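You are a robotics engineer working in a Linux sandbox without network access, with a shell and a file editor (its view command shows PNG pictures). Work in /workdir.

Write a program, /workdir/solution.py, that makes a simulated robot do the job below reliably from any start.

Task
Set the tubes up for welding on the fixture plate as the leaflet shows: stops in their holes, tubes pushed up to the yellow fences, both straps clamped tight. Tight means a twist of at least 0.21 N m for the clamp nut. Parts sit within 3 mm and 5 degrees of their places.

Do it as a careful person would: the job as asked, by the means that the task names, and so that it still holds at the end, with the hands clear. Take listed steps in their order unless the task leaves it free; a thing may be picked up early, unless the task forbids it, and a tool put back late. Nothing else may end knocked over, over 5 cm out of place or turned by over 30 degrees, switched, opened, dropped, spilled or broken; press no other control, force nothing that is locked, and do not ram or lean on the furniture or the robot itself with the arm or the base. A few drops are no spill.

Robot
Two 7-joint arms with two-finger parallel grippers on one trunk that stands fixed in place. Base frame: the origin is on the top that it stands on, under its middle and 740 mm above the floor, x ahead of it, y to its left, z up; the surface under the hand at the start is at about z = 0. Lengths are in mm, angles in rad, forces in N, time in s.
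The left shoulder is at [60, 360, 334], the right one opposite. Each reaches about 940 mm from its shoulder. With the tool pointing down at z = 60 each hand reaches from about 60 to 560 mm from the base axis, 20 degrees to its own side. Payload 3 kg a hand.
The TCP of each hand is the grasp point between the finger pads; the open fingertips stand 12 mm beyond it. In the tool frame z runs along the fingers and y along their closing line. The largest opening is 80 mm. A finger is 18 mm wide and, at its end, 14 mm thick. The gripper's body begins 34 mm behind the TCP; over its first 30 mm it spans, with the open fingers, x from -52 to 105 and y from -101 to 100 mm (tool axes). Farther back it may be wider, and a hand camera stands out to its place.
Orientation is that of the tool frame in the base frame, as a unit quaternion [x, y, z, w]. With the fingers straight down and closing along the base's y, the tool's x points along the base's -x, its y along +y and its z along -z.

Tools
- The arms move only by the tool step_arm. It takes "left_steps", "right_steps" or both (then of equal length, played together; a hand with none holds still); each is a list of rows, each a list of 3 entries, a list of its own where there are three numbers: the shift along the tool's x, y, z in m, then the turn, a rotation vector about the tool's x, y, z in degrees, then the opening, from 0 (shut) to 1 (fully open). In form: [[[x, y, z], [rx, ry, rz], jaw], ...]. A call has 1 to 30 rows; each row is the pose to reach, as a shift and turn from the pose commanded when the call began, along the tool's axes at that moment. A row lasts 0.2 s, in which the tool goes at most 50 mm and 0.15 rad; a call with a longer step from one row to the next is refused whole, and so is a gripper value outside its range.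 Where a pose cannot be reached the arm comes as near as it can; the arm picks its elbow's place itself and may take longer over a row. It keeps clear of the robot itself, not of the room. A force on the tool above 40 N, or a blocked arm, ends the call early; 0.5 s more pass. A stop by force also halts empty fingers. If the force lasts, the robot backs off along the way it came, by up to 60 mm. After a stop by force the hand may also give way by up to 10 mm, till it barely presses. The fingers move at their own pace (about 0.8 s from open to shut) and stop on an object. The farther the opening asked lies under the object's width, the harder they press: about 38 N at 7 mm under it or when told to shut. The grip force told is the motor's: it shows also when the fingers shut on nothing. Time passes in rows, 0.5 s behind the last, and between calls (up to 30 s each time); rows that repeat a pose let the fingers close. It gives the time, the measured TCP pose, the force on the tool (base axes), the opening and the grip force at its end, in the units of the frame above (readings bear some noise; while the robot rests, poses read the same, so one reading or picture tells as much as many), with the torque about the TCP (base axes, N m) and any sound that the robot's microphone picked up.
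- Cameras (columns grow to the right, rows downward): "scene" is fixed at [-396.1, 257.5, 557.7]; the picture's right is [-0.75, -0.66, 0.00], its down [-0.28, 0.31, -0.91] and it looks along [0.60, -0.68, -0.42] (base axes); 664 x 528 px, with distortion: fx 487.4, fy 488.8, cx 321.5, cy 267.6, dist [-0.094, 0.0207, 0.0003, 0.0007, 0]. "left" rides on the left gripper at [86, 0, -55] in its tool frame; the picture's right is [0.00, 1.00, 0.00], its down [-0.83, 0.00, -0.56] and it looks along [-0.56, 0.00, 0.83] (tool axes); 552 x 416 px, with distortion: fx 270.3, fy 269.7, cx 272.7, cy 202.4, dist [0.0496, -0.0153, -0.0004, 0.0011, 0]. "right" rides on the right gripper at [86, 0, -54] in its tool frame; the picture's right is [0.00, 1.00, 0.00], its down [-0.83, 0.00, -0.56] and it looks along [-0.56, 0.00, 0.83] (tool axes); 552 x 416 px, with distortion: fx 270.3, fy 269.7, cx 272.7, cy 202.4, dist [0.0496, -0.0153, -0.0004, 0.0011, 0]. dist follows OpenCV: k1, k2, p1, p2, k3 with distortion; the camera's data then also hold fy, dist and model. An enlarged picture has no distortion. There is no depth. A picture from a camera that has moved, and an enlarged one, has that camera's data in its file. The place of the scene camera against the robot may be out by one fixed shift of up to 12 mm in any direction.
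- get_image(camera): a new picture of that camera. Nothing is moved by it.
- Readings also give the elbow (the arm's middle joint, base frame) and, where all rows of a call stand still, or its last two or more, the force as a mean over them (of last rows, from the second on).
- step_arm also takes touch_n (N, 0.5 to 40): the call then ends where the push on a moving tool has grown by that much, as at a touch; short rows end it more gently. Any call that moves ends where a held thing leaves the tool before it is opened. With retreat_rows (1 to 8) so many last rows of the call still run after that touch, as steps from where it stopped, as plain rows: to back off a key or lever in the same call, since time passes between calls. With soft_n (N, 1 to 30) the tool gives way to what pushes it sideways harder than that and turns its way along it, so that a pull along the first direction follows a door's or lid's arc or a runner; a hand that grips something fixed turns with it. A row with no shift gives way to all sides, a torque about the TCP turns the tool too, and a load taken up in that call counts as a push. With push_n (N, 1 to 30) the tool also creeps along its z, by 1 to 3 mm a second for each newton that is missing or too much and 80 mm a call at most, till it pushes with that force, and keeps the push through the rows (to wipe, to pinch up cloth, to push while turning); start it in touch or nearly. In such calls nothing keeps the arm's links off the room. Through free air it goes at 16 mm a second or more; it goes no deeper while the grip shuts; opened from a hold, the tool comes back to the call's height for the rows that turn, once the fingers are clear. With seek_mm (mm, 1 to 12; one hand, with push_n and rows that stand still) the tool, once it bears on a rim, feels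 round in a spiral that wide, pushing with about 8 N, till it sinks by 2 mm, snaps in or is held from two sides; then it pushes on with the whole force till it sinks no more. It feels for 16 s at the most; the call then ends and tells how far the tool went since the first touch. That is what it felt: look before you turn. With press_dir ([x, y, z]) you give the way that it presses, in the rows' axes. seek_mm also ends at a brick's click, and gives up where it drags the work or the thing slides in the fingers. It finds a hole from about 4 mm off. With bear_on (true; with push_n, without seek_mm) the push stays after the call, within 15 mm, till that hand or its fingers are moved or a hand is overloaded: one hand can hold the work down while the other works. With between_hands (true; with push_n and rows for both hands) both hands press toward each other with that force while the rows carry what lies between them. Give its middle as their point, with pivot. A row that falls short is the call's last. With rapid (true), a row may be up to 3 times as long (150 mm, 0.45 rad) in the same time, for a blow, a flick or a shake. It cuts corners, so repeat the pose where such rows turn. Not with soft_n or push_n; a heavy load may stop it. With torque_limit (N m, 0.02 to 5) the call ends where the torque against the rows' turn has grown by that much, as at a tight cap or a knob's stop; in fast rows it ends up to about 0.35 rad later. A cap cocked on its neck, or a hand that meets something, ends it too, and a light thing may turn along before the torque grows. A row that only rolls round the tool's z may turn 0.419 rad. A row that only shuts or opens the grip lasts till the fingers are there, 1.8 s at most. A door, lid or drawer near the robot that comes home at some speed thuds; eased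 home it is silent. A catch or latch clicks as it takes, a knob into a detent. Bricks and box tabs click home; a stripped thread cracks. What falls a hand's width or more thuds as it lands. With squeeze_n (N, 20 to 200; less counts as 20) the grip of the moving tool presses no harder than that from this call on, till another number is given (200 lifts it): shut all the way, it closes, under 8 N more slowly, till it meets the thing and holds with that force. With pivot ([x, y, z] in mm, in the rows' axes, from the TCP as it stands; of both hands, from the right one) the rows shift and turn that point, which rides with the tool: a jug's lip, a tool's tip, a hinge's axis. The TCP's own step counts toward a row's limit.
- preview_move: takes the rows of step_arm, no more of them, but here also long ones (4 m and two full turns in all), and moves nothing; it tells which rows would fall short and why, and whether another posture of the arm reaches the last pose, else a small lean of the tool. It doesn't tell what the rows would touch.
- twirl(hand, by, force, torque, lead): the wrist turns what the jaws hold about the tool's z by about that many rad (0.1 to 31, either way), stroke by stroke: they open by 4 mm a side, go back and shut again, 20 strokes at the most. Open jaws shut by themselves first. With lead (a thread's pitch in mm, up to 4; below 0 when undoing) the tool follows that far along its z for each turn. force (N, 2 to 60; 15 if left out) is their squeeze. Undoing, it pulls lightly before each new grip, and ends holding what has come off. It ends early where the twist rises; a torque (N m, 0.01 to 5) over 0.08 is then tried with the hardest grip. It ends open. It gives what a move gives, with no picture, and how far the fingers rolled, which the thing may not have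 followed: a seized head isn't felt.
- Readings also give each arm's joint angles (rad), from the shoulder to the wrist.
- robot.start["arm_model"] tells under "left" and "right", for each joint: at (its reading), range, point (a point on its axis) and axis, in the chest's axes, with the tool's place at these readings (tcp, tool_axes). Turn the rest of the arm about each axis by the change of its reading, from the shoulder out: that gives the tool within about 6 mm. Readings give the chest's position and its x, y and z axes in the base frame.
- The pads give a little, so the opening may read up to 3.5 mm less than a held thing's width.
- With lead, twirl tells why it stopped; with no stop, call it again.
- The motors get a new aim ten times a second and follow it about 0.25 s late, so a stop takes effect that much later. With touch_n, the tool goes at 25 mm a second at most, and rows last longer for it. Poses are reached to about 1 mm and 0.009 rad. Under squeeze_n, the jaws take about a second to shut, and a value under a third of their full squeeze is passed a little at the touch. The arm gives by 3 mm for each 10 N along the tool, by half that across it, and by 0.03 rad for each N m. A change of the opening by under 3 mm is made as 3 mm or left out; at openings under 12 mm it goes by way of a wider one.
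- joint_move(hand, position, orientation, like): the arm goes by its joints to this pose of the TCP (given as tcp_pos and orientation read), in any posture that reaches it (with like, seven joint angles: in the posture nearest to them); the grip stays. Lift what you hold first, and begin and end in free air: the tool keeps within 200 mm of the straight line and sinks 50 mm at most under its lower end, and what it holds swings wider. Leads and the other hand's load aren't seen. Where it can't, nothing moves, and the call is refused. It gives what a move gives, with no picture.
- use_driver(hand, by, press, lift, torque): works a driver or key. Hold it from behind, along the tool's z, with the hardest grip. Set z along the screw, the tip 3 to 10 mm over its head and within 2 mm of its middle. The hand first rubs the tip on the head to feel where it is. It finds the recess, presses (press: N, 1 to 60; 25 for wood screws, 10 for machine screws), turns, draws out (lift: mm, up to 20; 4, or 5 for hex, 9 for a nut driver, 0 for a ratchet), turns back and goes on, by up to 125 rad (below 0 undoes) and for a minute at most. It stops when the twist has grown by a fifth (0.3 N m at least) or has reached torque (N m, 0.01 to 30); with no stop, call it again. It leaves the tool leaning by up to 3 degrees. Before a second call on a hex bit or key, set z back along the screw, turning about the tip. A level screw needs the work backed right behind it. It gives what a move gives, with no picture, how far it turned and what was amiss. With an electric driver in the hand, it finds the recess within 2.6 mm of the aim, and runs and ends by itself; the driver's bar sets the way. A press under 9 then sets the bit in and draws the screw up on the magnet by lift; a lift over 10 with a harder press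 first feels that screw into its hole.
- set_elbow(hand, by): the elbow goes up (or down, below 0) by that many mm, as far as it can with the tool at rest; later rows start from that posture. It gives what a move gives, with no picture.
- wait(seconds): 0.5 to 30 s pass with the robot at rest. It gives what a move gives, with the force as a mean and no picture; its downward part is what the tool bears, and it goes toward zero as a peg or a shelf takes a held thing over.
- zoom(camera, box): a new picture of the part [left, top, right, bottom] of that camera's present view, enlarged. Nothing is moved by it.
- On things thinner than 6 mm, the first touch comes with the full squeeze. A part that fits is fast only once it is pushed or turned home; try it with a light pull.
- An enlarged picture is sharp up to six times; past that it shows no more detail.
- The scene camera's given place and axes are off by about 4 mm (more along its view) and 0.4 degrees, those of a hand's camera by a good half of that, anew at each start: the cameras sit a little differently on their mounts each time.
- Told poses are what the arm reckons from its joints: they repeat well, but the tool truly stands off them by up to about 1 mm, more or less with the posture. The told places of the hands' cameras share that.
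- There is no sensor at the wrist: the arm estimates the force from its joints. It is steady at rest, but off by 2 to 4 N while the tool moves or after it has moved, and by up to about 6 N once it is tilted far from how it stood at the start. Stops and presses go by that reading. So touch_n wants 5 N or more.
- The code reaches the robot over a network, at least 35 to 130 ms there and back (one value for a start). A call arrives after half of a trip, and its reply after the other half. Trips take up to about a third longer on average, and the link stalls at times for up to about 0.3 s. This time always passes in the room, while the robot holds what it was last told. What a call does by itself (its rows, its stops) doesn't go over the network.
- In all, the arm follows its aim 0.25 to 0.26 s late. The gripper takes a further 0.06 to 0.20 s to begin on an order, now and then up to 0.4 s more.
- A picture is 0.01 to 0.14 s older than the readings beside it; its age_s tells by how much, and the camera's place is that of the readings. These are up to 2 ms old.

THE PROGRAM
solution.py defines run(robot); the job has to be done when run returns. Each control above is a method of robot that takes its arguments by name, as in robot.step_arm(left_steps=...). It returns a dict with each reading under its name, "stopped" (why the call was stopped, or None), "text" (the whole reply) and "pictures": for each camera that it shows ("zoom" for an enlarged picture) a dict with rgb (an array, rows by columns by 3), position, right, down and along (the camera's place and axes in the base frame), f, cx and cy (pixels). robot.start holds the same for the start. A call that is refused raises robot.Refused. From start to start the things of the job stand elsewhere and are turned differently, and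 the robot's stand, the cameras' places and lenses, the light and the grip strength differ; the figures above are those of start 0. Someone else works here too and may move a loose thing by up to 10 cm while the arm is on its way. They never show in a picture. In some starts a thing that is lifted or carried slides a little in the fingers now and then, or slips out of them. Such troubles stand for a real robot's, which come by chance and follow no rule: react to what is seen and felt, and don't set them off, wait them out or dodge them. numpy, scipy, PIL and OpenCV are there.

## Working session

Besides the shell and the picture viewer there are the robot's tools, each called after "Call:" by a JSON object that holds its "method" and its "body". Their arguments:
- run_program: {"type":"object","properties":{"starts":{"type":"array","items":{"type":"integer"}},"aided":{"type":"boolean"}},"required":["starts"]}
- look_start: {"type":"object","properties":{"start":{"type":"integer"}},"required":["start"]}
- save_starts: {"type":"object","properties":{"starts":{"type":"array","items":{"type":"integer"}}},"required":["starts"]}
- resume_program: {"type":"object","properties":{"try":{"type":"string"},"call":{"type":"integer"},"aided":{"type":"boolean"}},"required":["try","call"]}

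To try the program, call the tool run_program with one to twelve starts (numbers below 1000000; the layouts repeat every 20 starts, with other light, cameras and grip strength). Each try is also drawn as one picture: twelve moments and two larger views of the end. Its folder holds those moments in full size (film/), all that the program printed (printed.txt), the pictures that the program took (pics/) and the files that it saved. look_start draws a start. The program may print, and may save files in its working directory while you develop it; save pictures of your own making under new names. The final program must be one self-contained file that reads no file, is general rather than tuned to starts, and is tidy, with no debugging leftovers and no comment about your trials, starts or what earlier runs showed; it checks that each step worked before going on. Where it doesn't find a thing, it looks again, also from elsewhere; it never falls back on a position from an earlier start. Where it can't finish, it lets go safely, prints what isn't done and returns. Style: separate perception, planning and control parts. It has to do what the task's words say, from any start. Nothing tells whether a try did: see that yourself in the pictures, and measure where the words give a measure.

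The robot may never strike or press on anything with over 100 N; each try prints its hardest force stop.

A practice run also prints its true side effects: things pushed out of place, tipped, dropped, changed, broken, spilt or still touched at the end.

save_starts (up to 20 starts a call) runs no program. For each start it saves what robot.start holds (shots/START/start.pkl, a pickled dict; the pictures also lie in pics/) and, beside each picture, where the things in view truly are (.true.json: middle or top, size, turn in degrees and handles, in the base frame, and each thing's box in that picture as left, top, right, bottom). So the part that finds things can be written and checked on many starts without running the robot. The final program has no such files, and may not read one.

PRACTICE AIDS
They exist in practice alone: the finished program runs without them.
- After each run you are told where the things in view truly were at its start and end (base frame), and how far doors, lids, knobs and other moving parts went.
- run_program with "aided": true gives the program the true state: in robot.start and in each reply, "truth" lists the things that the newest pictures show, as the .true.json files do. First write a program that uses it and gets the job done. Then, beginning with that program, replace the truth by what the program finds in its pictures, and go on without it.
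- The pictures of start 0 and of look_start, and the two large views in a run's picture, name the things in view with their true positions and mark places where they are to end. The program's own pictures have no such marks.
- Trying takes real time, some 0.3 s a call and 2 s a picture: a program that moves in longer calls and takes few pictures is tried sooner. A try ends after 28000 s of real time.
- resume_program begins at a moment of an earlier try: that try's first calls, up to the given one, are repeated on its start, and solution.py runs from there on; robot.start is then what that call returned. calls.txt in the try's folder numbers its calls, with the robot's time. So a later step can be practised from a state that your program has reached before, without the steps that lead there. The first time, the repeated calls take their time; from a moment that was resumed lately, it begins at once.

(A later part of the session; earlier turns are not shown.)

```bash
cd /workdir && cat src/60_control.py src/62_hand.py src/70_lookout.py
```

```text
# ======================================================================================
# Control
# ======================================================================================

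ROW_TURN = 0.13
MAX_ROWS = 30
TOUCH, FIRM_TOUCH = 8.0, 13.0
SEATED = 2.0             # how far above the end of a way the hand may come to a stand
DRAG_PRESS = 5.5         # by which the hand aims below a part that it drags, for about 20 N
NUT_OPENING = 42.0
STROKE = 2.6             # that the hand rolls in one go
BINDING_TWIST = 0.42     # N m, that a running nut is not forced beyond
PROOF_TWIST = 0.25       # N m, that a tight nut has to withstand
PECKS = np.vstack([(0, 0, 0), 0.9 * circle(5)[[0, 2, 4, 1, 3]]])


class Arm:
    """One arm: keeps its latest readings and turns wanted poses into calls."""

    def __init__(self, robot, side):
        self.robot, self.side = robot, side
        self.calibration = Calibration()
        self.read(robot.start)
        self.commanded = self.pose
        self.jaw = min(self.opening / FULL_OPENING, 1.0)

    def read(self, reply):
        name = self.side + "_"
        self.reply = reply
        self.readings = np.array(reply[name + "joint angles"], float)
        self.joints = self.readings + self.calibration.offsets
        axes = Rotation.from_quat(reply[name + "orientation"]).as_matrix()
        self.pose = self.calibration.corrected(Pose(reply[name + "tcp_pos"], axes), self.readings)
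        self.opening = float(reply[name + "gripper_width"])

    def was_stopped(self, cause):
        return cause in (self.reply.get("stopped") or "")

    @property
    def is_blocked(self):
        return self.was_stopped("blocked")

    def rows(self, targets, step):
        """Rows that lead from the commanded pose through the targets in straight lines."""
        rows, last = [], self.commanded
        for target in targets:
            twist = last.twist_to(target)
            count = int(max(np.linalg.norm(twist[:3]) / step,
                            np.linalg.norm(twist[3:]) / ROW_TURN)) + 1
            rows += [last.nudged(twist * (k + 1) / count) for k in range(count)]
            last = target
        return rows

    def encode(self, poses):
        twists = [self.commanded.twist_to(pose) for pose in poses]
        return {self.side + "_steps": [[(t[:3] / 1000).tolist(), np.degrees(t[3:]).tolist(),
                                        self.jaw] for t in twists]}

    def play(self, poses, **options):
        """Runs the rows; False if they were stopped or fell short."""
        for begin in range(0, len(poses), MAX_ROWS):
            part = poses[begin:begin + MAX_ROWS]
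            try:
                self.read(self.robot.step_arm(**self.encode(part), **options))
            except self.robot.Refused as refusal:
                raise Trouble(f"a move was refused ({refusal})") from refusal
            if self.reply["stopped"] or "out of reach" in self.reply["text"]:
                self.commanded = self.pose
                return False
            self.commanded = self.pose if "push_n" in options else part[-1]
        return True

    def move(self, *targets, step=20.0, rest=0, **options):
        """Moves in straight lines, by at most step mm a row, and rests for some rows."""
        rows = self.rows(targets, step)
        return self.play(rows + rows[-1:] * rest, **options)

    def reaches(self, *targets):
        """Asks the controller whether it could move through the targets."""
        rows = self.rows(targets, 12.0)
        rows = [rows[int(k)] for k in np.linspace(0, len(rows) - 1, min(len(rows), MAX_ROWS))]
        return "fall short" not in self.robot.preview_move(**self.encode(rows))["text"]

    def set_opening(self, opening, **options):
        self.jaw = float(np.clip(opening / FULL_OPENING, 0, 1))
        self.play([self.commanded] * 2, **options)

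    def swing_to(self, joints, halvings=4):
        """Goes to a posture by its joints, in shorter legs if a long one is refused.

        False if it is refused even so, or stopped.
        """
        readings = joints - self.calibration.offsets
        told = Postures(readings).tool()
        try:
            self.read(self.robot.joint_move(
                hand=self.side, position=told.p.tolist(), like=readings.tolist(),
                orientation=Rotation.from_matrix(told.R).as_quat().tolist()))
        except self.robot.Refused:
            return halvings > 0 and all(self.swing_to(posture, halvings - 1)
                                        for posture in ((self.joints + joints) / 2, joints))
        self.commanded = self.pose if self.reply["stopped"] else Postures(joints).tool()
        return not self.reply["stopped"]


class Hand(Arm):
    """The working arm, which moves among things, grips them and carries a camera."""

    def __init__(self, robot):
        super().__init__(robot, "right")
        self.wood = None
        self.held = None             # a part, with its pose in the tool's frame
        self.squeeze = 0.0           # of the latest grasp
        self.way_out = []            # poses that lead back into free air
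        self.dead_ends = []          # postures from which the arm could not go on

    def view_of(self, picture):
        if self.wood is None:
            self.wood = wood_chroma(picture)
        return View(picture, self.pose, self.readings, self.opening, self.wood, self.calibration)

    def look(self):
        return self.view_of(self.robot.get_image(camera=self.side)["pictures"][self.side])

    @property
    def load(self):
        return self.held.balls if self.held else NO_LOAD

    def check_hold(self):
        """Where the part is gone, the fingers open a little, lest they hold something else."""
        part = self.held
        if part and self.opening < min(part.kind.width, span(part.kind, part.pose.inverse())) - 6:
            self.release(self.opening + 12)
            raise Trouble(f"the {part.kind.name} is not in the fingers")

    def travel(self, station, solids):
        """Goes through free air to the first pose of a station."""
        self.withdraw()
        if not self.held and abs(self.opening - station.opening) > 1.0:
            self.set_opening(station.opening)
        costs = station.costs + 0.5 * joint_distance(station.postures, self.joints)
        for joints in self.dead_ends:
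            costs += 3.0 * (np.abs(station.postures - joints)[:, :6].max(1) < 0.4)
        for _ in range(3):
            goal = station.postures[costs.argmin()]
            path = PathFinder(solids, self.opening, self.load, self.joints, goal).find()
            if path and all(map(self.take_leg, path)):
                return
            costs = costs + 3.0 * (joint_distance(station.postures, goal) < 0.5)
        raise Misfit("there is no free path for the arm")

    def take_leg(self, joints):
        """False if the leg is refused. Where the arm meets something, it goes back."""
        before = self.joints
        arrived = self.swing_to(joints)
        self.check_hold()
        if not arrived and self.joints is not before and self.reply["stopped"]:
            reason = self.reply["stopped"]
            self.swing_to(before)
            raise Trouble(f"the arm met something on its way ({reason})")
        return arrived

    def sink(self, *targets, step, firm_below=np.inf):
        """Goes down through the targets till it touches; if that is low enough, it tries firmly."""
        if self.move(*targets, step=step, rest=1, touch_n=TOUCH):
            return True
        if self.is_blocked or self.pose.p[2] > targets[-1].p[2] + firm_below:
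            return False
        return self.move(*(pose for pose in targets[:-1] if pose.p[2] < self.pose.p[2] - 1),
                         targets[-1], step=min(step, 3), rest=1, touch_n=FIRM_TOUCH)

    def descend(self, way, pause=4.0, firm_below=np.inf):
        """Follows a way down, and tells by how much it ended above the last pose."""
        self.way_out = way[-2::-1]
        return self.close_in(way, pause, firm_below)

    def close_in(self, way, pause, firm_below):
        """Pauses shortly before the end of a way, and corrects for how far it is off there."""
        if self.sink(*way[:-1], way[-1].shifted(pause * UP), step=5):
            wanted = way[-1] @ self.pose.inverse() @ self.commanded
            self.sink(wanted.shifted(pause * UP), wanted, step=1.6, firm_below=firm_below)
        self.check_hold()
        return self.pose.p[2] - way[-1].p[2]

    def peck(self, way, depth):
        """Puts a pin into its hole; from the rim it is lifted and tried a little aside."""
        above, inside = depth + 3.5, depth - 4
        gap = self.descend(way, above, inside)
        for aside in PECKS:
            if inside < gap < above and not self.is_blocked:
                gap = self.close_in([way[-1].shifted(aside)], above, inside)

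    def tuck_in(self, way, entry, *further):
        """Follows a way down whose last stretch leads through some poses in light contact."""
        if self.descend([*way[:-1], entry], 9) < SEATED:
            correction = self.commanded @ entry.inverse()
            if self.move(*(correction @ pose for pose in further), step=1.6, touch_n=FIRM_TOUCH):
                self.sink(correction @ way[-1], step=2.5, firm_below=12)

    def creep(self, goal, heading, lever):
        """Closes the last small gap to a pose, so that no point within the lever goes past it."""
        for _ in range(4):
            askew = abs(goal.R[2] @ goal.twist_to(self.pose)[3:])
            missing = (goal.p - self.pose.p) @ heading - lever * askew
            step = min(0.75 * missing, 1.0, (goal.p - self.commanded.p) @ heading + 0.3)
            if step > 0.18 and missing < 3.5:
                self.move(self.commanded.shifted(step * heading), rest=1)

    def withdraw(self):
        """Goes back into free air the way it came."""
        way, self.way_out = self.way_out, []
        if way:
            sideways = (self.commanded.p - way[0].p) * (1, 1, 0)
            above = Pose(way[0].p + sideways, self.commanded.R)
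            if not self.move(above, *way[1:], step=12):
                self.check_hold()
                self.move(above, *way[1:], step=6)
            self.check_hold()

    def grasp(self, kind, pose):
        self.set_opening(0.0)
        self.held, self.squeeze = Part(kind, pose), float(self.reply["right_finger_force"])
        self.check_hold()

    def release(self, opening):
        """Lets go, and tells where the part was."""
        pose, self.held = self.pose @ self.held.pose, None
        self.set_opening(opening)
        return pose

    def draw(self, start, end):
        """Moves along a part's top, on which the arm's spring presses the fingertips."""
        if self.move(start.shifted(-DRAG_PRESS * UP), step=1.6, rest=2):
            self.move(end.shifted(-DRAG_PRESS * UP), step=4, rest=1)

    def feel_for_stud(self):
        if not self.is_blocked:
            down = (self.commanded.R.T @ -UP).tolist()
            self.play([self.commanded] * 3, push_n=12, press_dir=down, seek_mm=4)

    def roll(self, centre, angle, pace, lead=0.0, **options):
        """Turns about the upright through a point, clockwise from above, by pace rad a row.

        It goes down by the lead for each full turn, and tells how far it has turned.
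        """
        if abs(angle) < 0.05:
            return 0.0
        start = Pose(centre, tool_axes(self.commanded.yaw + np.pi))
        turns, before = np.linspace(0, angle, int(abs(angle) / pace) + 2)[1:], self.pose.yaw
        rows = [start @ Pose(turn * lead / (2 * np.pi) * UP, rot_z(turn)) for turn in turns]
        self.play(self.rows([start], 4.0) + rows + rows[-1:], **options)
        return wrap(before - self.pose.yaw - angle / 2) + angle / 2

    def feel_nut(self, way):
        """Touches a nut's top with the shut fingers; tells how far it stands above its seat."""
        on_top = way[-1].shifted((FINGER_REACH + NUT.half[2] - NUT_GRIP.p[2]) * UP)
        self.set_opening(0.0)
        gap = self.descend([*way[:-1], on_top.shifted(-3 * UP)], THREAD_RUN + 10) - 3
        self.withdraw()
        return gap

    def start_thread(self, solids):
        """Turns the held nut back on the stud's tip, then on; tells how far it has gone down."""
        centre = self.commanded.p - UP
        back, on = 0.9 * roll_range(self.joints, NUT_OPENING + 8, solids)
        back = self.roll(centre, np.clip(on - 3.0, back, 0), 0.15)
        turned = self.roll(centre, min(on - back, 3.0), 0.12, THREAD_LEAD,
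                           torque_limit=BINDING_TWIST)
        self.check_hold()
        return turned * THREAD_LEAD / (2 * np.pi)


class Winder:
    """Turns the nut between the open fingers, in strokes that all begin in the same posture."""

    def __init__(self, hand, seat, height, solids):
        self.hand = hand
        self.seat, self.height = seat, height    # of the TCP, at a tight nut and above that
        back, on = roll_range(hand.joints, NUT_OPENING + 6, solids)
        self.span = min(0.8 * (on - back), STROKE)
        if self.span < 0.5:
            raise Misfit("the hand has no room to roll")
        hand.roll(self.centre, (back + on - self.span) / 2, 0.2)
        self.posture = hand.joints

    @property
    def centre(self):
        return self.seat + max(self.height, 0) * UP

    def take_posture(self):
        """Undoes the drift of the elbow, which would else bring some joint to its end."""
        hand, tool = self.hand, Postures(self.posture).tool()
        joints = follow(self.posture, tool, Pose(self.centre, tool_axes(tool.yaw + np.pi)))[0]
        if np.abs(hand.joints - joints).max() > 0.08:
            hand.take_leg(joints)
        if np.linalg.norm(hand.pose.p - self.centre) > 3.0:
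            raise Misfit("the hand does not stay over the nut")

    def stroke(self, pace, **options):
        """Grips, turns, lets go and rolls back; tells how far, and whether the twist stopped it."""
        hand = self.hand
        self.take_posture()
        hand.grasp(NUT, NUT_GRIP.inverse())
        lead = THREAD_LEAD if self.height > 0.3 else 0.0
        turned = hand.roll(self.centre, self.span, pace, lead, **options)
        has_stalled, is_blocked = hand.was_stopped("torque"), hand.is_blocked
        hand.release(NUT_OPENING)
        if is_blocked or turned < 0.3 and not has_stalled:
            raise Misfit("the arm cannot follow the turn")
        self.height -= turned * THREAD_LEAD / (2 * np.pi)
        hand.roll(self.centre, -turned, 0.25)
        return turned, has_stalled

    def run_down(self):
        """Turns the nut till it stalls near its seat, or a full turn farther than it can go."""
        stalls = 0
        while self.height > (1.5 if stalls >= 2 else -THREAD_LEAD):
            if stalls > 5:
                raise Trouble("the nut binds on its stud")
            turned, has_stalled = self.stroke(0.12, torque_limit=BINDING_TWIST)
            stalls = (stalls if turned < 1.0 else 0) + 1 if has_stalled else 0
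        self.height = 0.0

    def draw_tight(self):
        """Brisk strokes, in which the pads rattle over the knurls; a weak grip needs more."""
        due = 30 * min(21 / self.hand.squeeze, 1) ** 3
        while due > 0:
            due -= self.stroke(0.4)[0]

    def prove(self):
        if not any(self.stroke(0.12, torque_limit=PROOF_TWIST)[1] for _ in range(6)):
            raise Trouble("the nut does not withstand the twist")

    def loosen(self):
        """Turns the nut back by some two turns, in brisk strokes."""
        hand = self.hand
        for _ in range(round(4 * np.pi / self.span)):
            self.take_posture()
            turned = hand.roll(self.centre, self.span, 0.25)
            hand.grasp(NUT, NUT_GRIP.inverse())
            hand.roll(self.centre, -turned, 0.4)
            hand.release(NUT_OPENING)


def rest_left_arm(robot):
    arm = Arm(robot, "left")
    raised = arm.pose.shifted((LEFT_HAND_REST[2] - arm.pose.p[2]) * UP)
    if not arm.move(raised, Pose(LEFT_HAND_REST, arm.pose.R), step=45):
        raise Trouble("the left arm did not get out of the way")


# ======================================================================================
# The job: looking round
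# ======================================================================================

ANYTHING_ON_THE_BENCH = block((-2000, 2000), (-2000, 2000), (0, TALLEST))
ANY_LOW_THING = block((-2000, 2000), (-2000, 2000), (0, 70))
SURVEY_SHIFTS = ((0, 0), (-50, 45), (25, 85), (-85, 0))
CLOSE_PITCHES = (26, 14, 34)
CALIBRATION_VIEWS = ((0, 30, 200), (-90, 30, 250), (180, 20, 230), (90, 0, 190), (0, 0, 190),
                     (-90, 0, 190))      # yaw and pitch in degrees, distance


class Lookout:
    """Takes the hand camera round and keeps the scene up to date."""

    def __init__(self, hand, planner):
        self.hand, self.planner, self.scene = hand, planner, planner.scene

    def view(self, point, distance, yaws, pitches, solids):
        """A list of one view of the point, or of none if the camera cannot get there."""
        station = self.planner.viewing(np.array(point, float), distance, yaws, pitches, solids)
        if station is None:
            return []
        try:
            self.hand.travel(station, solids)
        except Misfit:
            return []
        return [self.hand.look()]

    def high_view(self, x, y, yaw, height=450):
        scene = self.scene
        solids = (scene.solids() + [ANY_LOW_THING] if scene.parts
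                  else wall_solids(scene.bench) + [ANYTHING_ON_THE_BENCH])
        return self.view((x, y, 0), height, (yaw, yaw + 45, yaw - 45), (34, 22, 10), solids)

    def find_fixture(self):
        """Until the walls are seen, only the room that the arm takes up counts as free."""
        arm = Postures(self.hand.joints)
        x, y, _, radius = np.hstack([arm.link_balls(), arm.on_tool(COARSE_HAND_BALLS)])[0].T
        self.scene.bench = np.array([(0, max(*(x + radius), 650)), (min(*(y - radius), -600), 0)])
        views = []
        for x, y in ((280, -400), (280, -250), (330, -470), (280, -50)):
            views += self.high_view(x, y, 0, 480)
            self.scene.plate = find_plate(views[-1:])
            if self.scene.plate:
                return views[-1:]
        raise Trouble("the fixture plate is not to be seen")

    def sweep(self, views, exploring=False, shift=(0, 0)):
        """Adds views from above that cover the job's share of the bench."""
        x, y, _ = self.scene.plate((-85, -110, 0))
        for stand in range(len(views), 6):
            if exploring:
                self.scene.bench = find_bench(views)
            (_, back), (right, _) = self.scene.bench
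            stands = [(x, y, 0), (x, right + 190, 0), (x + 240, y, 180),
                      (back - 190, right + 170, 180), (back - 190, y + 400, 180),
                      (x - 40, y + 400, 0)]
            views += self.high_view(*(stands[stand] + np.r_[shift, 0]))
        return views

    def first_survey(self):
        """Finds the fixed things, calibrates the camera on the plate, then finds the parts."""
        scene = self.scene
        views = self.sweep(self.find_fixture(), exploring=True)
        self.find_furniture(views)
        close = [view for yaw, pitch, distance in CALIBRATION_VIEWS for view in self.view(
            scene.plate((-30, -125, 0)), distance, yaw + np.array([0, 30, -30]),
            (pitch, pitch + 15), scene.furniture + [ANY_LOW_THING])]
        self.hand.calibration, scene.plate = calibrate(views + close, scene.plate)
        self.find_furniture(views)
        self.take_stock(views)
        if not scene.is_complete:
            self.survey(1)

    def find_furniture(self, views):
        scene = self.scene
        scene.bench = find_bench(views)
        scene.furniture = fixture_solids(scene.plate) + wall_solids(scene.bench)
        scene.furniture += filter(None, [find_block(views, scene.plate)])
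        scene.furniture += find_leaflets(views, scene.bench, scene.furniture + ROBOT_BASES)

    def take_stock(self, views):
        scene = self.scene
        scene.parts = find_parts(views, scene)
        for tube, seat in itertools.product(scene.loose(LONG_TUBE), SEATS[LONG_TUBE]):
            if not scene.seated(seat) and np.less(scene.off_seat(tube, seat), (60, 25, 0.15)).all():
                tube.seat = seat
        scene.clutter = []
        scene.clutter = find_clutter(views, scene.bench, scene.solids()[1:] + ROBOT_BASES)
        scene.bare = find_bare_bench(views, scene)

    def survey(self, attempt=0):
        """Finds the parts anew, from further places as long as one is missing."""
        views = []
        for k in range(attempt, attempt + 2):
            views += self.sweep([], shift=SURVEY_SHIFTS[k % len(SURVEY_SHIFTS)])
            self.review_seats(views)
            self.take_stock(views)
            if self.scene.is_complete:
                return

    def review_seats(self, views):
        """Finds out which seats are taken; False if a part has left its seat."""
        scene, all_there = self.scene, True
        for kind, seat in ((kind, seat) for kind in KINDS for seat in SEATS[kind]):
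            part = scene.seated(seat)
            if not part and kind is LONG_TUBE:
                continue
            place = scene.plate @ seat.shifted(THREAD_RUN * (kind is NUT) * UP)
            fit = settle(part or Part(kind, place, seat), views, scene.solids(part), 5.0)
            if fit.seen < 0.35:
                continue
            if part and fit.match < (0.3 if kind is NUT else 0.55):
                scene.unseat(part)
                all_there = False
            elif part and not kind.is_round:
                if kind is LONG_TUBE and np.abs(fit.part.ends - part.ends).max() > 2.5:
                    scene.reopen(part)
                part.pose = fit.part.pose
            elif not part and fit.match > (0.35 if kind is NUT else 0.78) and np.less(
                    scene.off_seat(fit.part, seat), (5, 5, 0.1)).all():
                scene.parts.append(fit.part)
        return all_there

    def check_fixture(self):
        """Looks the fixture over from close by, for parts that are not down in their seats."""
        scene = self.scene
        views = [view for y, yaw in ((-35, 0), (-125, 180), (-165, 0))
                 for view in self.view(scene.plate((-50, y, 25)), 230,
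                                       yaw + np.array([0, 30, -30, 180]), CLOSE_PITCHES,
                                       scene.solids())]
        for view in views:
            view.camera = view.camera.shifted(-plate_shift(view, scene))
        for part in scene.parts:
            can_be_told = part.seat and part.kind is not NUT and len(views) > 1
            fit = can_be_told and unseated(part, views, scene)
            if fit:
                part.pose = fit.part.pose
                scene.unseat(part)
                raise Misfit(f"{part} is not down in its place")
        if not self.review_seats(views):
            raise Trouble("a part has left its place")

    def remeasure(self, part):
        """Corrects the poses of a part under the hand and of its neighbours."""
        views = [self.hand.look()]
        for other in sorted(self.scene.loose(), key=lambda p: p is part):
            if other is not part and clearance(part.balls[None], other.solids)[0] < 50:
                fit = fit_part(other, views, self.scene.solids(other), ON_A_LEVEL, 4.0)
                if fit.match > 0.8 and fit.seen > 0.6:
                    other.pose = fit.part.pose
        fit = settle(part, views, self.scene.solids(part))
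        least = 0.25 if part.seat else 0.45 if part.kind is STOP else 0.6
        if fit.match < least or fit.seen < 0.15:
            raise Trouble(f"{part} is no longer there")
        part.pose = fit.part.pose

    def measure_held(self, exactly):
        """Corrects the held part's pose in the hand, and returns the view."""
        hand = self.hand
        part = Part(hand.held.kind, hand.pose @ hand.held.pose)
        views = [hand.look()]
        fit = fit_held(part, views)
        if fit.match > (0.4 if part.kind.is_round else 0.5):
            hand.held.pose = hand.pose.inverse() @ fit.part.pose
        elif exactly:
            raise Trouble(f"the {part.kind.name} sits askew in the fingers")
        return views[0]

    def inspect(self, part):
        """Measures a part on the fixture from above."""
        yaws = np.degrees(part.pose.yaw) + np.array([90, -90, 60, -60, 120, -120, 0, 180])
        views = self.view(part.pose.p, 130 + part.kind.size[0] / 2.5, yaws, CLOSE_PITCHES,
                          self.scene.solids())
        if not views:
            raise Trouble(f"{part} cannot be looked at")
        fit = settle(part, views, self.scene.solids(part))
        if fit.match < 0.6:
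            raise Trouble(f"{part} is not to be seen where it was put")
        part.pose = fit.part.pose.shifted(-plate_shift(views[0], self.scene))
```

```bash
cd /workdir && cat src/00_head.py src/20_things.py; cat exp/debug.py exp/drop.py
```

```text
"""Sets an end panel up for tack welding on the fixture plate, as the leaflet shows.

Parts: geometry, perception, planning, control and the job itself.
Lengths are in mm, angles in rad and forces in N unless a name says otherwise.
"""
import itertools
from dataclasses import dataclass, field, replace
from functools import lru_cache

import cv2
import numpy as np
from scipy.optimize import least_squares
from scipy.sparse.csgraph import dijkstra
from scipy.spatial.transform import Rotation


# ======================================================================================
# The things of the job, and the set-up that the leaflet shows
# ======================================================================================

@dataclass(frozen=True)
class Kind:
    """A sort of part. Its frame is in the middle of its body, x along a bar, z up."""
    name: str
    size: tuple
    colour: str
    count: int
    is_round: bool = False
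    bore: float = 0.0

    @property
    def width(self):
        return self.size[1]

    @property
    def half(self):
        return np.array(self.size) / 2

    @property
    def turns(self):
        """Turns about its z that leave it looking the same."""
        return [Pose(R=r) for r in rot_z(np.arange(0, 6.28, np.pi / (12 if self.is_round else 1)))]


STOP = Kind("stop", (24, 24, 23), "blue", 6, is_round=True)
LONG_TUBE = Kind("long tube", (275, 25, 25), "steel", 2)
SHORT_TUBE = Kind("short tube", (124, 25, 25), "steel", 3)
STRAP = Kind("strap", (170, 22, 12), "red", 2, bore=9.5)
NUT = Kind("nut", (30, 30, 12), "brass", 2, is_round=True, bore=8.6)
KINDS = (STOP, LONG_TUBE, SHORT_TUBE, STRAP, NUT)
PIN_RADIUS, PIN_LENGTH = 7.7, 11.5
PROFILES = {STOP: ([(11.7, -11.5), (11.7, 8.5), (10, 11.5)], [(7.3, -23), (7.3, -11.5)]),
            NUT: ([(14.8, -2), (14.8, 5.3), (14.2, 6)], [(8.8, -6), (8.8, -2)])}     # as (r, z)
UPSIDE_DOWN = Pose(R=rot_y(np.pi))
THREAD_LEAD = 1.25
THREAD_RUN = 7.7         # that a nut goes down from where it meets the thread

# The plate's frame is on its top, in the hole next to the corner of the fences.
PLATE_HEIGHT = 20.0
HOLE_PITCH = 50.0
FENCE = 38.0
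STUDS = [(-50.0, 0.0), (-50.0, -150.0)]
STUD_HEIGHT = 48.0
HOLES = np.array([(x, y, 0.0) for x in -HOLE_PITCH * np.arange(4)
                  for y in -HOLE_PITCH * np.arange(6) if (x, y) not in STUDS])
ACROSS = rot_z(np.pi / 2)
STOP_SEATS = [Pose((x, y, 11.5)) for x, y in
              ((-150, 0), (-150, -200), (-50, -50), (-50, -100), (-50, -200), (-50, -250))]
FAR_TUBE_SEAT = Pose((25.5, -99.5, 12.5), ACROSS)
NEAR_TUBE_SEAT = Pose((-123.5, -99.5, 12.5), ACROSS)
SHORT_TUBE_SEATS = [Pose((-49, y, 12.5)) for y in (25.5, -75, -225)]
STRAP_SEATS = [Pose((x, y, 31)) for x, y in STUDS]
NUT_SEATS = [Pose((x, y, 43)) for x, y in STUDS]
BACKED_UP = NEAR_TUBE_SEAT.shifted((-1.6, 0, 0))         # while the short tubes go in
SEATS = {STOP: STOP_SEATS, LONG_TUBE: [FAR_TUBE_SEAT, NEAR_TUBE_SEAT],
         SHORT_TUBE: SHORT_TUBE_SEATS, STRAP: STRAP_SEATS, NUT: NUT_SEATS}

LEAFLET_WIDTH, LEAFLET_LENGTH, LEAFLET_DEPTH, LEAFLET_LEAN = 420.0, 306.0, 193.0, np.radians(30)
BLOCK_HALF, BLOCK_HEIGHT = (48.0, 75.0), 18.0


@dataclass(eq=False)
class Part:
    kind: Kind
    pose: Pose
    seat: Pose = None        # its place on the fixture, once it is there
    done: set = field(default_factory=set)       # the steps that it has been through there

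    def __str__(self):
        return f"the {self.kind.name} at ({self.pose.p[0]:.0f}, {self.pose.p[1]:.0f})"

    @property
    def is_upright(self):
        return self.pose.R[2, 2] > 0.9

    @property
    def is_lying(self):
        """Whether it is a round part on its side."""
        return self.kind.is_round and abs(self.pose.R[2, 2]) < 0.5

    @property
    def heading(self):
        """Of its length."""
        if self.kind.is_round:
            return np.arctan2(*self.pose.R[1::-1, 2]) if self.is_lying else 0.0
        return self.pose.yaw

    @property
    def ends(self):
        return self.pose(np.outer((1, -1), self.kind.half * (1, 0, 0)))

    @property
    def core(self):
        """Points along its middle line."""
        length, width, _ = self.kind.half
        return self.pose(np.outer(np.linspace(-1, 1, 25), (length - width, 0, 0)))

    @property
    def bottom(self):
        return min(solid.bounds()[0][2] for solid in self.solids)

    @property
    def top(self):
        return max(solid.bounds()[1][2] for solid in self.solids)

    def turned(self, axes):
        """The same part with other axes, resting on the same level."""
        other = Part(self.kind, Pose(self.pose.p, axes))
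        return Part(self.kind, other.pose.shifted((self.bottom - other.bottom) * UP))

    @property
    def solids(self):
        half = self.kind.half
        body = Solid(self.pose, tuple(half), half[0] if self.kind.is_round else 0.0)
        if self.kind is not STOP:
            return [body]
        return [body, post(0, 0, PIN_RADIUS, (-half[2] - PIN_LENGTH, -half[2]), self.pose)]

    @property
    def balls(self):
        """Its shape as balls, for checks against solids."""
        x, y, z = self.kind.half
        if self.kind.is_round:
            local = beads((0, 0, 0), (0, 0, -z if self.kind is STOP else 0), x + 1, 2)
        else:
            local = as_balls(box_surface((-x, x), (-y, y), (-z, z), 13))
        return np.c_[self.pose(local[:, :3]), local[:, 3]]


def span(kind, grip):
    """A part's size between the jaws; a round one may be held end on."""
    return kind.half[2] + resting_height(kind) if abs(grip.R[2, 1]) > 0.7 else kind.width


def resting_height(kind):
    """Of a part's middle above what it stands on."""
    return kind.half[2] + (PIN_LENGTH if kind is STOP else 0)


def lying_axes(heading):
    """A round part on its side, its top end toward the heading."""
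    return rot_z(heading) @ rot_y(np.pi / 2)


def fixture_solids(plate):
    outer = FENCE + 20
    return ([block((-178, 60), (-278, 60), (-PLATE_HEIGHT, 0), plate),
             block((FENCE, outer), (-260, outer), (0, 20), plate),
             block((-159, outer), (FENCE, outer), (0, 20), plate)]
            + [post(x, y, 4, (0, STUD_HEIGHT), plate) for x, y in STUDS]
            + [post(x, y, 6, (20, 21.5), plate) for x, y in
               ((48, 48), (48, -100), (48, -250), (-50, 48), (-150, 48))])


def leaflet_solids(foot, width=LEAFLET_WIDTH):
    """The leaning sheet and its stand; foot is the middle of its lower edge, x into it."""
    across = (-width / 2, width / 2)
    return [block((0, 130), across, (0, LEAFLET_LENGTH), foot @ Pose(R=rot_y(LEAFLET_LEAN))),
            block((0, LEAFLET_DEPTH), across, (0, 4), foot)]


def block_solid(middle):
    return block((-BLOCK_HALF[0], BLOCK_HALF[0]), (-BLOCK_HALF[1], BLOCK_HALF[1]),
                 (0, BLOCK_HEIGHT), middle)


ROBOT_BASES = [s for y in (-360, 360) for s in (
    post(60, y, 76, (0, 330)), block((-100, 65), (y - 98, y + 98), (0, 140)))] + [
    post(0, 0, 30, (0, 1500)), post(0, 0, 56, (0, 75)), block((-130, 80), (-40, 40), (70, 110))]
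TABLE = block((-2000, 2000), (-2000, 2000), (-100, 0))


@dataclass
class Scene:
    """What is known of the bench."""
    plate: Pose = None
    furniture: list = field(default_factory=list)
    clutter: list = field(default_factory=list)
    parts: list = field(default_factory=list)
    bench: tuple = None      # least and greatest x and y of the bench top
    bare: np.ndarray = None  # points of it round which nothing lies

    @property
    def floor(self):
        """The level of the bench top, as the hand camera has it."""
        return self.plate.p[2] - PLATE_HEIGHT

    def solids(self, without=None):
        return ([TABLE] + self.furniture + self.clutter
                + [s for part in self.parts if part is not without for s in part.solids])

    def loose(self, kind=None):
        return [part for part in self.parts if kind in (None, part.kind) and part.seat is None]

    def movable(self):
        """The parts that may be taken out of the way; under a strap or nut all stay in place."""
        straps = list(filter(None, map(self.seated, STRAP_SEATS)))
        free = [strap for strap in straps if not self.nut_over(strap)]
        return self.loose() + free if straps else self.parts

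    def nut_over(self, part):
        """A nut that holds a strap or a long tube down, or None."""
        return first(self.seated(seat) for seat, under in zip(NUT_SEATS, STRAP_SEATS)
                     if part.seat in (under, *SEATS[LONG_TUBE]))

    def barring(self, kind, seat):
        """The parts that have to come off again before one goes back into its seat."""
        if kind in (STRAP, NUT) or any(map(self.seated, NUT_SEATS)):
            return []
        tubes = [other for other in SHORT_TUBE_SEATS
                 if kind is LONG_TUBE or np.linalg.norm(other.p - seat.p) < 30]
        return list(filter(None, map(self.seated, STRAP_SEATS + tubes + [seat])))

    @property
    def is_complete(self):
        return all(sum(part.kind is kind for part in self.parts) == kind.count for kind in KINDS)

    def without(self, parts):
        return replace(self, parts=[part for part in self.parts if part not in parts])

    def seated(self, seat):
        return first(part for part in self.parts if part.seat is seat)

    def reopen(self, part):
        """The steps for a part, and the pushes for the long tubes, are to be taken again."""
        for other in filter(None, (part, *map(self.seated, SEATS[LONG_TUBE]))):
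            other.done.clear()

    def unseat(self, part):
        """A part counts as loose again, unless a nut holds it down."""
        self.reopen(part)
        if not self.nut_over(part):
            part.seat = None

    def is_on_plate(self, part):
        return fixture_solids(self.plate)[0].distance(part.pose.p * (1, 1, 0) + 10 * UP) < 0

    def is_sunk(self, part):
        """Whether a part would reach into the plate where that has no hole."""
        foot = self.plate.inverse()(part.pose(-resting_height(part.kind) * UP))
        return (self.is_on_plate(part) and part.bottom < self.plate.p[2] - 6
                and np.linalg.norm((HOLES - foot)[:, :2], axis=1).min() > 4)

    def off_seat(self, part, seat):
        """How far a part lies from a seat along and across it, and by how much it is turned."""
        place = self.plate @ seat
        along, across, _ = np.abs(place.inverse()(part.pose.p))
        turn = 0.0 if part.kind.is_round else abs(wrap(part.pose.yaw - place.yaw, np.pi))
        return along, across, turn

    def gaps_at_stops(self, tube):
        """How far the near tube has to go back at each of its two stops."""
        (x0, y0, _), (x1, y1, _) = self.plate.inverse()(tube.ends)
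        return np.array([x0 + (x1 - x0) * (seat.p[1] - y0) / (y1 - y0) - BACKED_UP.p[0]
                         for seat in STOP_SEATS[:2]])


# ---- development only: logging to log.txt and saving of views ----
import pickle, time, builtins, re
Arm.force=property(lambda a:np.array(a.reply.get(a.side+'_mean force',a.reply[a.side+'_contact_force']))); Arm.torque=property(lambda a:np.array(a.reply[a.side+'_torque']))
np.set_printoptions(precision=2,suppress=True,linewidth=200)
_log=open('log.txt','w'); _J=[None]; _n=[0]
def log(*a):
    j=_J[0]; builtins.print('%4.0f'%(j.hand.reply.get('clock',0) if j else 0),*a,file=_log,flush=True)
def print(*a):
    log('PRINT',*a)
    if a[0][:1].isupper(): builtins.print(a[0][:130])
def _wrap(cls,name,before=None,after=None):
    f=getattr(cls,name) if cls else globals()[name]
    def g(*a,**k):
        if before: before(*a,**k)
        t=time.time(); r=f(*a,**k)
        if after: after(r,time.time()-t,*a,**k)
        return r
    setattr(cls,name,g) if cls else globals().__setitem__(name,g)
def _why(a): return re.sub(r'stopped |\(right hand\)|; the commanded pose.*|the force on the tool ','',a.reply['stopped'] or '')[:170]+' '.join(re.findall(r'[^\n]*out of reach[^\n]*',a.reply['text']))[:150]
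def _pitch(t): return round(float(np.degrees(np.arccos(-t.R[2,2].clip(-1,1))*np.sign(t.R[2,0]))))
def _tool(t): return '(%.0f,%.0f,%.1f y%d p%d)'%(*t.p,np.degrees(np.arctan2(-t.R[0,1],t.R[1,1])),_pitch(t))
def _keep(v,dt,h,p):
    _n[0]+=1; v.n=_n[0]; d=dict(p); d.update(tool_p=h.pose.p,tool_R=h.pose.R,q=h.readings,opening=h.opening,mount=h.calibration.mount,offsets=h.calibration.offsets,wood=h.wood)
    j=_J[0]; d['parts']=[(x.kind.name,x.pose.p,x.pose.R,x.seat is not None) for x in j.scene.parts]; d['plate']=j.scene.plate and (j.scene.plate.p,j.scene.plate.R)
    d['held']=h.held and (h.held.kind.name,h.held.pose.p,h.held.pose.R)
    pickle.dump(d,open('v%03d.pkl'%_n[0],'wb'))
_wrap(Job,'run',lambda j:_J.__setitem__(0,j)); _wrap(Hand,'view_of',after=_keep)
_wrap(Lookout,'take_stock',after=lambda r,dt,l,v:log('stock v%d'%_n[0],'%.0fs'%dt,[len(l.scene.loose(k)) for k in KINDS],'plate',l.scene.plate.p,'clutter',[c.pose.p.round().tolist() for c in l.scene.clutter if c.pose.p[1]<l.scene.plate.p[1]+330]))
_SEATS=STOP_SEATS+[FAR_TUBE_SEAT,NEAR_TUBE_SEAT]+SHORT_TUBE_SEATS+STRAP_SEATS+NUT_SEATS
def _dump(j):
    sc=j.scene; P=lambda p:(p.p,p.R); S=lambda l:[(P(s.pose),s.half,s.rounding) for s in l]
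    return dict(plate=P(sc.plate),furniture=S(sc.furniture),clutter=S(sc.clutter),bench=sc.bench,bare=sc.bare,mount=j.hand.calibration.mount,offsets=j.hand.calibration.offsets,wood=j.hand.wood,clock=j.hand.reply.get('clock'),
        parts=[(KINDS.index(p.kind),P(p.pose),p.seat and [s is p.seat for s in _SEATS].index(True),p.done) for p in sc.parts])
def _load(j,d):
    sc=j.scene; S=lambda l:[Solid(Pose(*p),h,r) for p,h,r in l]
    sc.plate=Pose(*d['plate']); sc.furniture=S(d['furniture']); sc.clutter=S(d['clutter']); sc.bench=d['bench']; sc.bare=d['bare']; j.hand.calibration=Calibration(d['mount'],d.get('offsets',np.zeros(7))); j.hand.wood=d['wood']
    sc.parts=[Part(KINDS[k],Pose(*p),None if s is None else _SEATS[s],*dn) for k,p,s,*dn in d['parts']]
_ck=[0]
def _checkpoint(j,k,s):
    _ck[0]+=1; log('== put_in',k.name,s.p,'ck%d'%_ck[0]); pickle.dump(_dump(j),open('ck%d.pkl'%_ck[0],'wb'))
_wrap(Job,'put_in',_checkpoint); _wrap(Job,'tighten',lambda j,k,s:log('== tighten'))
if 'CHECKPOINT' in globals():
    import base64
    Lookout.first_survey=lambda l:_load(_J[0],pickle.loads(base64.b64decode(CHECKPOINT)))
    rest_left_arm=lambda robot:None
_wrap(Job,'pick',lambda j,t:log('pick',t.part,'cost %.1f %.1f %.1f'%(t.grip.cost,t.pick.cost,t.place.cost),_tool(t.pick.tool),'->',_tool(t.place.tool),'open',t.pick.opening,t.place.opening),lambda r,dt,j,t:log('  picked w',j.hand.opening,'F',j.hand.force))
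_wrap(None,'settle',after=lambda r,dt,p,v,s,*a:len(v)<3 and log('  settle v%d'%v[0].n,p.kind.name,'m %.2f s %.2f'%(r.match,r.seen),'d',r.part.pose.p-p.pose.p,'at',r.part.pose.p,'e %.2f'%r.ends))
_wrap(None,'fit_held',after=lambda r,dt,p,v:log('  held v%d'%v[0].n,'m %.2f s %.2f'%(r.match,r.seen),'d',(r.part.pose.p-p.pose.p)@v[0].tool.R,'deg',np.degrees(Rotation.from_matrix(r.part.pose.R@p.pose.R.T).as_rotvec()@v[0].tool.R),'e %.2f'%r.ends))
_wrap(None,'plate_shift',after=lambda r,dt,v,s:log('  shift',r[:2]))
_wrap(Hand,'close_in',after=lambda r,dt,h,w,*a,**k:log('  descend gap %.1f'%r,'off',(h.pose.p-w[-1].p)[:2],'cmd',h.commanded.p-w[-1].p,'deg %.2f'%np.degrees(np.linalg.norm(h.pose.twist_to(w[-1])[3:])),'F',h.force,_why(h)))
_wrap(Hand,'draw',after=lambda r,dt,h,a,b:log('  drawn',h.pose.p-b.p,'F',h.force,_why(h)))
_wrap(Hand,'feel_for_stud',after=lambda r,dt,h:log('  seek',h.pose.p,'F',h.force,_why(h)))
_wrap(Lookout,'inspect',after=lambda r,dt,l,p,*a:log('  inspect v%d'%_n[0],p.kind.name,l.scene.plate.inverse()(p.pose.p)-(p.seat.p if p.seat else 0),'deg %.2f'%np.degrees(wrap(p.pose.yaw-l.scene.plate.yaw,np.pi/2))))
_wrap(Job,"shove",lambda j,s,**b:log("shove",b,s.station.opening,s.part,s.target.p-s.part.pose.p,_tool(s.station.way[2]),'cost %.1f'%s.station.cost))
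_wrap(Job,'rake',lambda j,r:log('rake',r.part,r.stroke.target.p-r.part.pose.p,_tool(r.stroke.station.way[2]),'cost %.1f'%r.stroke.cost))
_wrap(Job,'drag',lambda j,s:log('drag',s.part,s.target.p-s.part.pose.p,_tool(s.station.way[2]),'cost %.1f'%s.station.cost))
_wrap(Arm,'play',after=lambda r,dt,a,p,**k:((not r and 'push_n' not in k and 'torque_limit' not in k) or k.get('touch_n',0)>10) and log('  play',r,a.pose.p,'want',p[-1].p,'F',a.force,_why(a)))
_wrap(Arm,'swing_to',after=lambda r,dt,a,q,*x:(not r or np.abs(a.joints-q).max()>0.2) and log('  swing',r,q,a.joints,a.reply['stopped']))
_wrap(Planner,'freeing',after=lambda r,dt,pl,p,*a:log('freeing',p,type(r).__name__,r and r.part,'%.0fs'%dt))
_wrap(Hand,'roll',after=lambda r,dt,h,c,a,*x,**k:(h.reply['stopped'] or abs(r-a)>0.1 or 0<a<2 or np.abs(h.pose.p-c)[:2].max()>1.5 or abs(h.pose.p-c)[2]>2) and log('  roll %.2f of %.2f'%(r,a),x[0],h.pose.p-c,k.get('torque_limit'),_why(h)[:60]))
_wrap(Hand,'feel_nut',after=lambda r,dt,h,w:log('  felt %.1f'%r,'squeeze',h.squeeze,h.joints))
_wrap(Job,'tighten',after=lambda r,dt,j,k,s:log('  tight',j.hand.pose.p,j.hand.joints))
_wrap(Lookout,'review_seats',after=lambda r,dt,l,v:log('  review v%d'%_n[0],r,' '.join('%s(%.1f,%.1f,%.1f)'%(p.kind.name[:2],*(l.scene.plate.inverse()(p.pose.p)-p.seat.p)[:2],np.degrees(l.scene.off_seat(p,p.seat)[2])) for p in l.scene.parts if p.seat and not p.kind.is_round)))
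_wrap(Hand,'creep',after=lambda r,dt,h,g,d,l:log('  creep left %.2f'%((g.p-h.pose.p)@d),'cmd %.2f'%((g.p-h.commanded.p)@d),'deg %.2f'%np.degrees(g.R[2]@g.twist_to(h.pose)[3:]),'F',h.force))
_wrap(Hand,'tuck_in',after=lambda r,dt,h,w,*a:log('  tucked',h.pose.p-w[-1].p,'F',h.force,'T',h.torque,_why(h)))
_wrap(Winder,'__init__',after=lambda r,dt,w,*a:log('  winder span %.2f'%w.span,w.posture,w.hand.pose.p-w.centre))
_D=[]
_wrap(Winder,'take_posture',lambda w:_D.append('%.2f/%.1f'%(np.abs(w.hand.joints-w.posture).max(),np.linalg.norm(w.hand.pose.p-w.centre))),lambda r,dt,w:_D.append(_D.pop()+'>%.1f'%np.linalg.norm(w.hand.pose.p-w.centre)))
_wrap(Winder,'prove',after=lambda *a:(log('  drift',*_D),_D.clear()))
class _Spy:
    """Records every joint_move: joints before and after, the time it took and the processor time before it."""
    def __init__(s,r): s.__dict__.update(r=r,last=r.start,cpu=time.process_time(),legs=[])
    def __getattr__(s,n):
        f=getattr(s.r,n)
        if n not in('joint_move','step_arm'): return f
        def g(**k):
            cpu=time.process_time()-s.cpu; held=_J[0].hand.held and _J[0].hand.held.kind.name
            try: r=f(**k)
            except s.r.Refused as e:
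                if n=='joint_move': s.legs.append((s.last['right_joint angles'],k['like'],None,held,None,cpu,str(e)))
                raise
            if n=='joint_move':
                s.legs.append((s.last['right_joint angles'],k['like'],r['right_joint angles'],held,r['clock']-s.last['clock'],cpu,r['text'][:200])); pickle.dump(s.legs,open('legs.pkl','wb'))
            s.last=r; s.cpu=time.process_time(); return r
        return g
def run(robot): Job(_Spy(robot)).run()

# ---- development only: opens the fingers in mid-carry a few times, and compares surveys with the truth ----
_rng=np.random.default_rng(); _due=set(); _at=[None]; _steps=[0]; _armed=[False]; _truth={}
def _choose(j):
    w=np.array([0.6]*6+[1.2]*2+[1]*3+[1.5]*2+[1.2]*2)
    _due.update(_rng.choice(15,4,replace=False,p=w/w.sum()).tolist()); log('DUE',_due)
_wrap(Job,'work',_choose)
def _arm(j,k,s):
    i=[x is s for x in _SEATS].index(True)
    if i in _due: _due.discard(i); _armed[0]=True
_wrap(Job,'put_in',_arm)
def _path(r,dt,pf):
    h=_J[0].hand
    if r and h.held and _armed[0]:
        q=[h.joints]+list(r); d=np.array([joint_distance(a,b) for a,b in zip(q,q[1:])])+1e-6
        _at[0]=r[_rng.choice(len(d),p=d/d.sum())]; _armed[0]=False
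_wrap(PathFinder,'find',after=_path)
def _leg(h,q):
    if _at[0] is not None and h.held and np.allclose(q,_at[0]):
        _at[0]=None; h.swing_to(h.joints+_rng.uniform(0.05,0.8)*(q-h.joints)); h.check_hold()
        d=Postures(q).tool().p-h.commanded.p; d*=min(1,60/np.linalg.norm(d)); log('DROP',h.held.kind.name,_tool(h.pose))
        builtins.print('DROP',h.held.kind.name,_tool(h.pose))
        h.jaw=(h.opening+5)/FULL_OPENING; h.move(h.commanded.shifted(d),step=20,rest=2); h.set_opening(0.0); h.check_hold()
_wrap(Hand,'take_leg',_leg)
_NAMES={'round stop':STOP,'long tube':LONG_TUBE,'short tube':SHORT_TUBE,'clamp strap':STRAP,'clamp nut':NUT}
def _look(h):
    r=h.robot.get_image(camera='right')
    T=r.get('truth') or []
    if isinstance(T,dict): T=T.get('things') or sum([v if isinstance(v,list) else v.get('things',[]) for v in T.values()],[])
    for t in T:
        if t['name'] in _NAMES: _truth[(t['name'],*np.round(t['centre'],-1))]=t
    return h.view_of(r['pictures']['right'])
Hand.look=_look
_wrap(Lookout,'sweep',lambda *a,**k:_truth.clear())
def _compare(r,dt,l,v):
    for t in _truth.values():
        k=_NAMES[t['name']]; P=[p for p in l.scene.parts if p.kind is k]
        mid=lambda p:p.pose((0,0,-5.75*(k is STOP)))
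        p=min(P,key=lambda p:np.linalg.norm(mid(p)-t['centre']),default=None)
        if p is None or np.linalg.norm(mid(p)-t['centre'])>5: log('MISS',t['name'],t['centre'],t['yaw'],t['tilt'],t['foot_top_z'],p and mid(p),p and p.pose.R[2])
    for p in l.scene.loose():
        if p.pose.R[2,2]<0.995 or p.bottom>5: log('ODD',p,p.pose.p,p.pose.R[2])
_wrap(Lookout,'take_stock',after=_compare)
```

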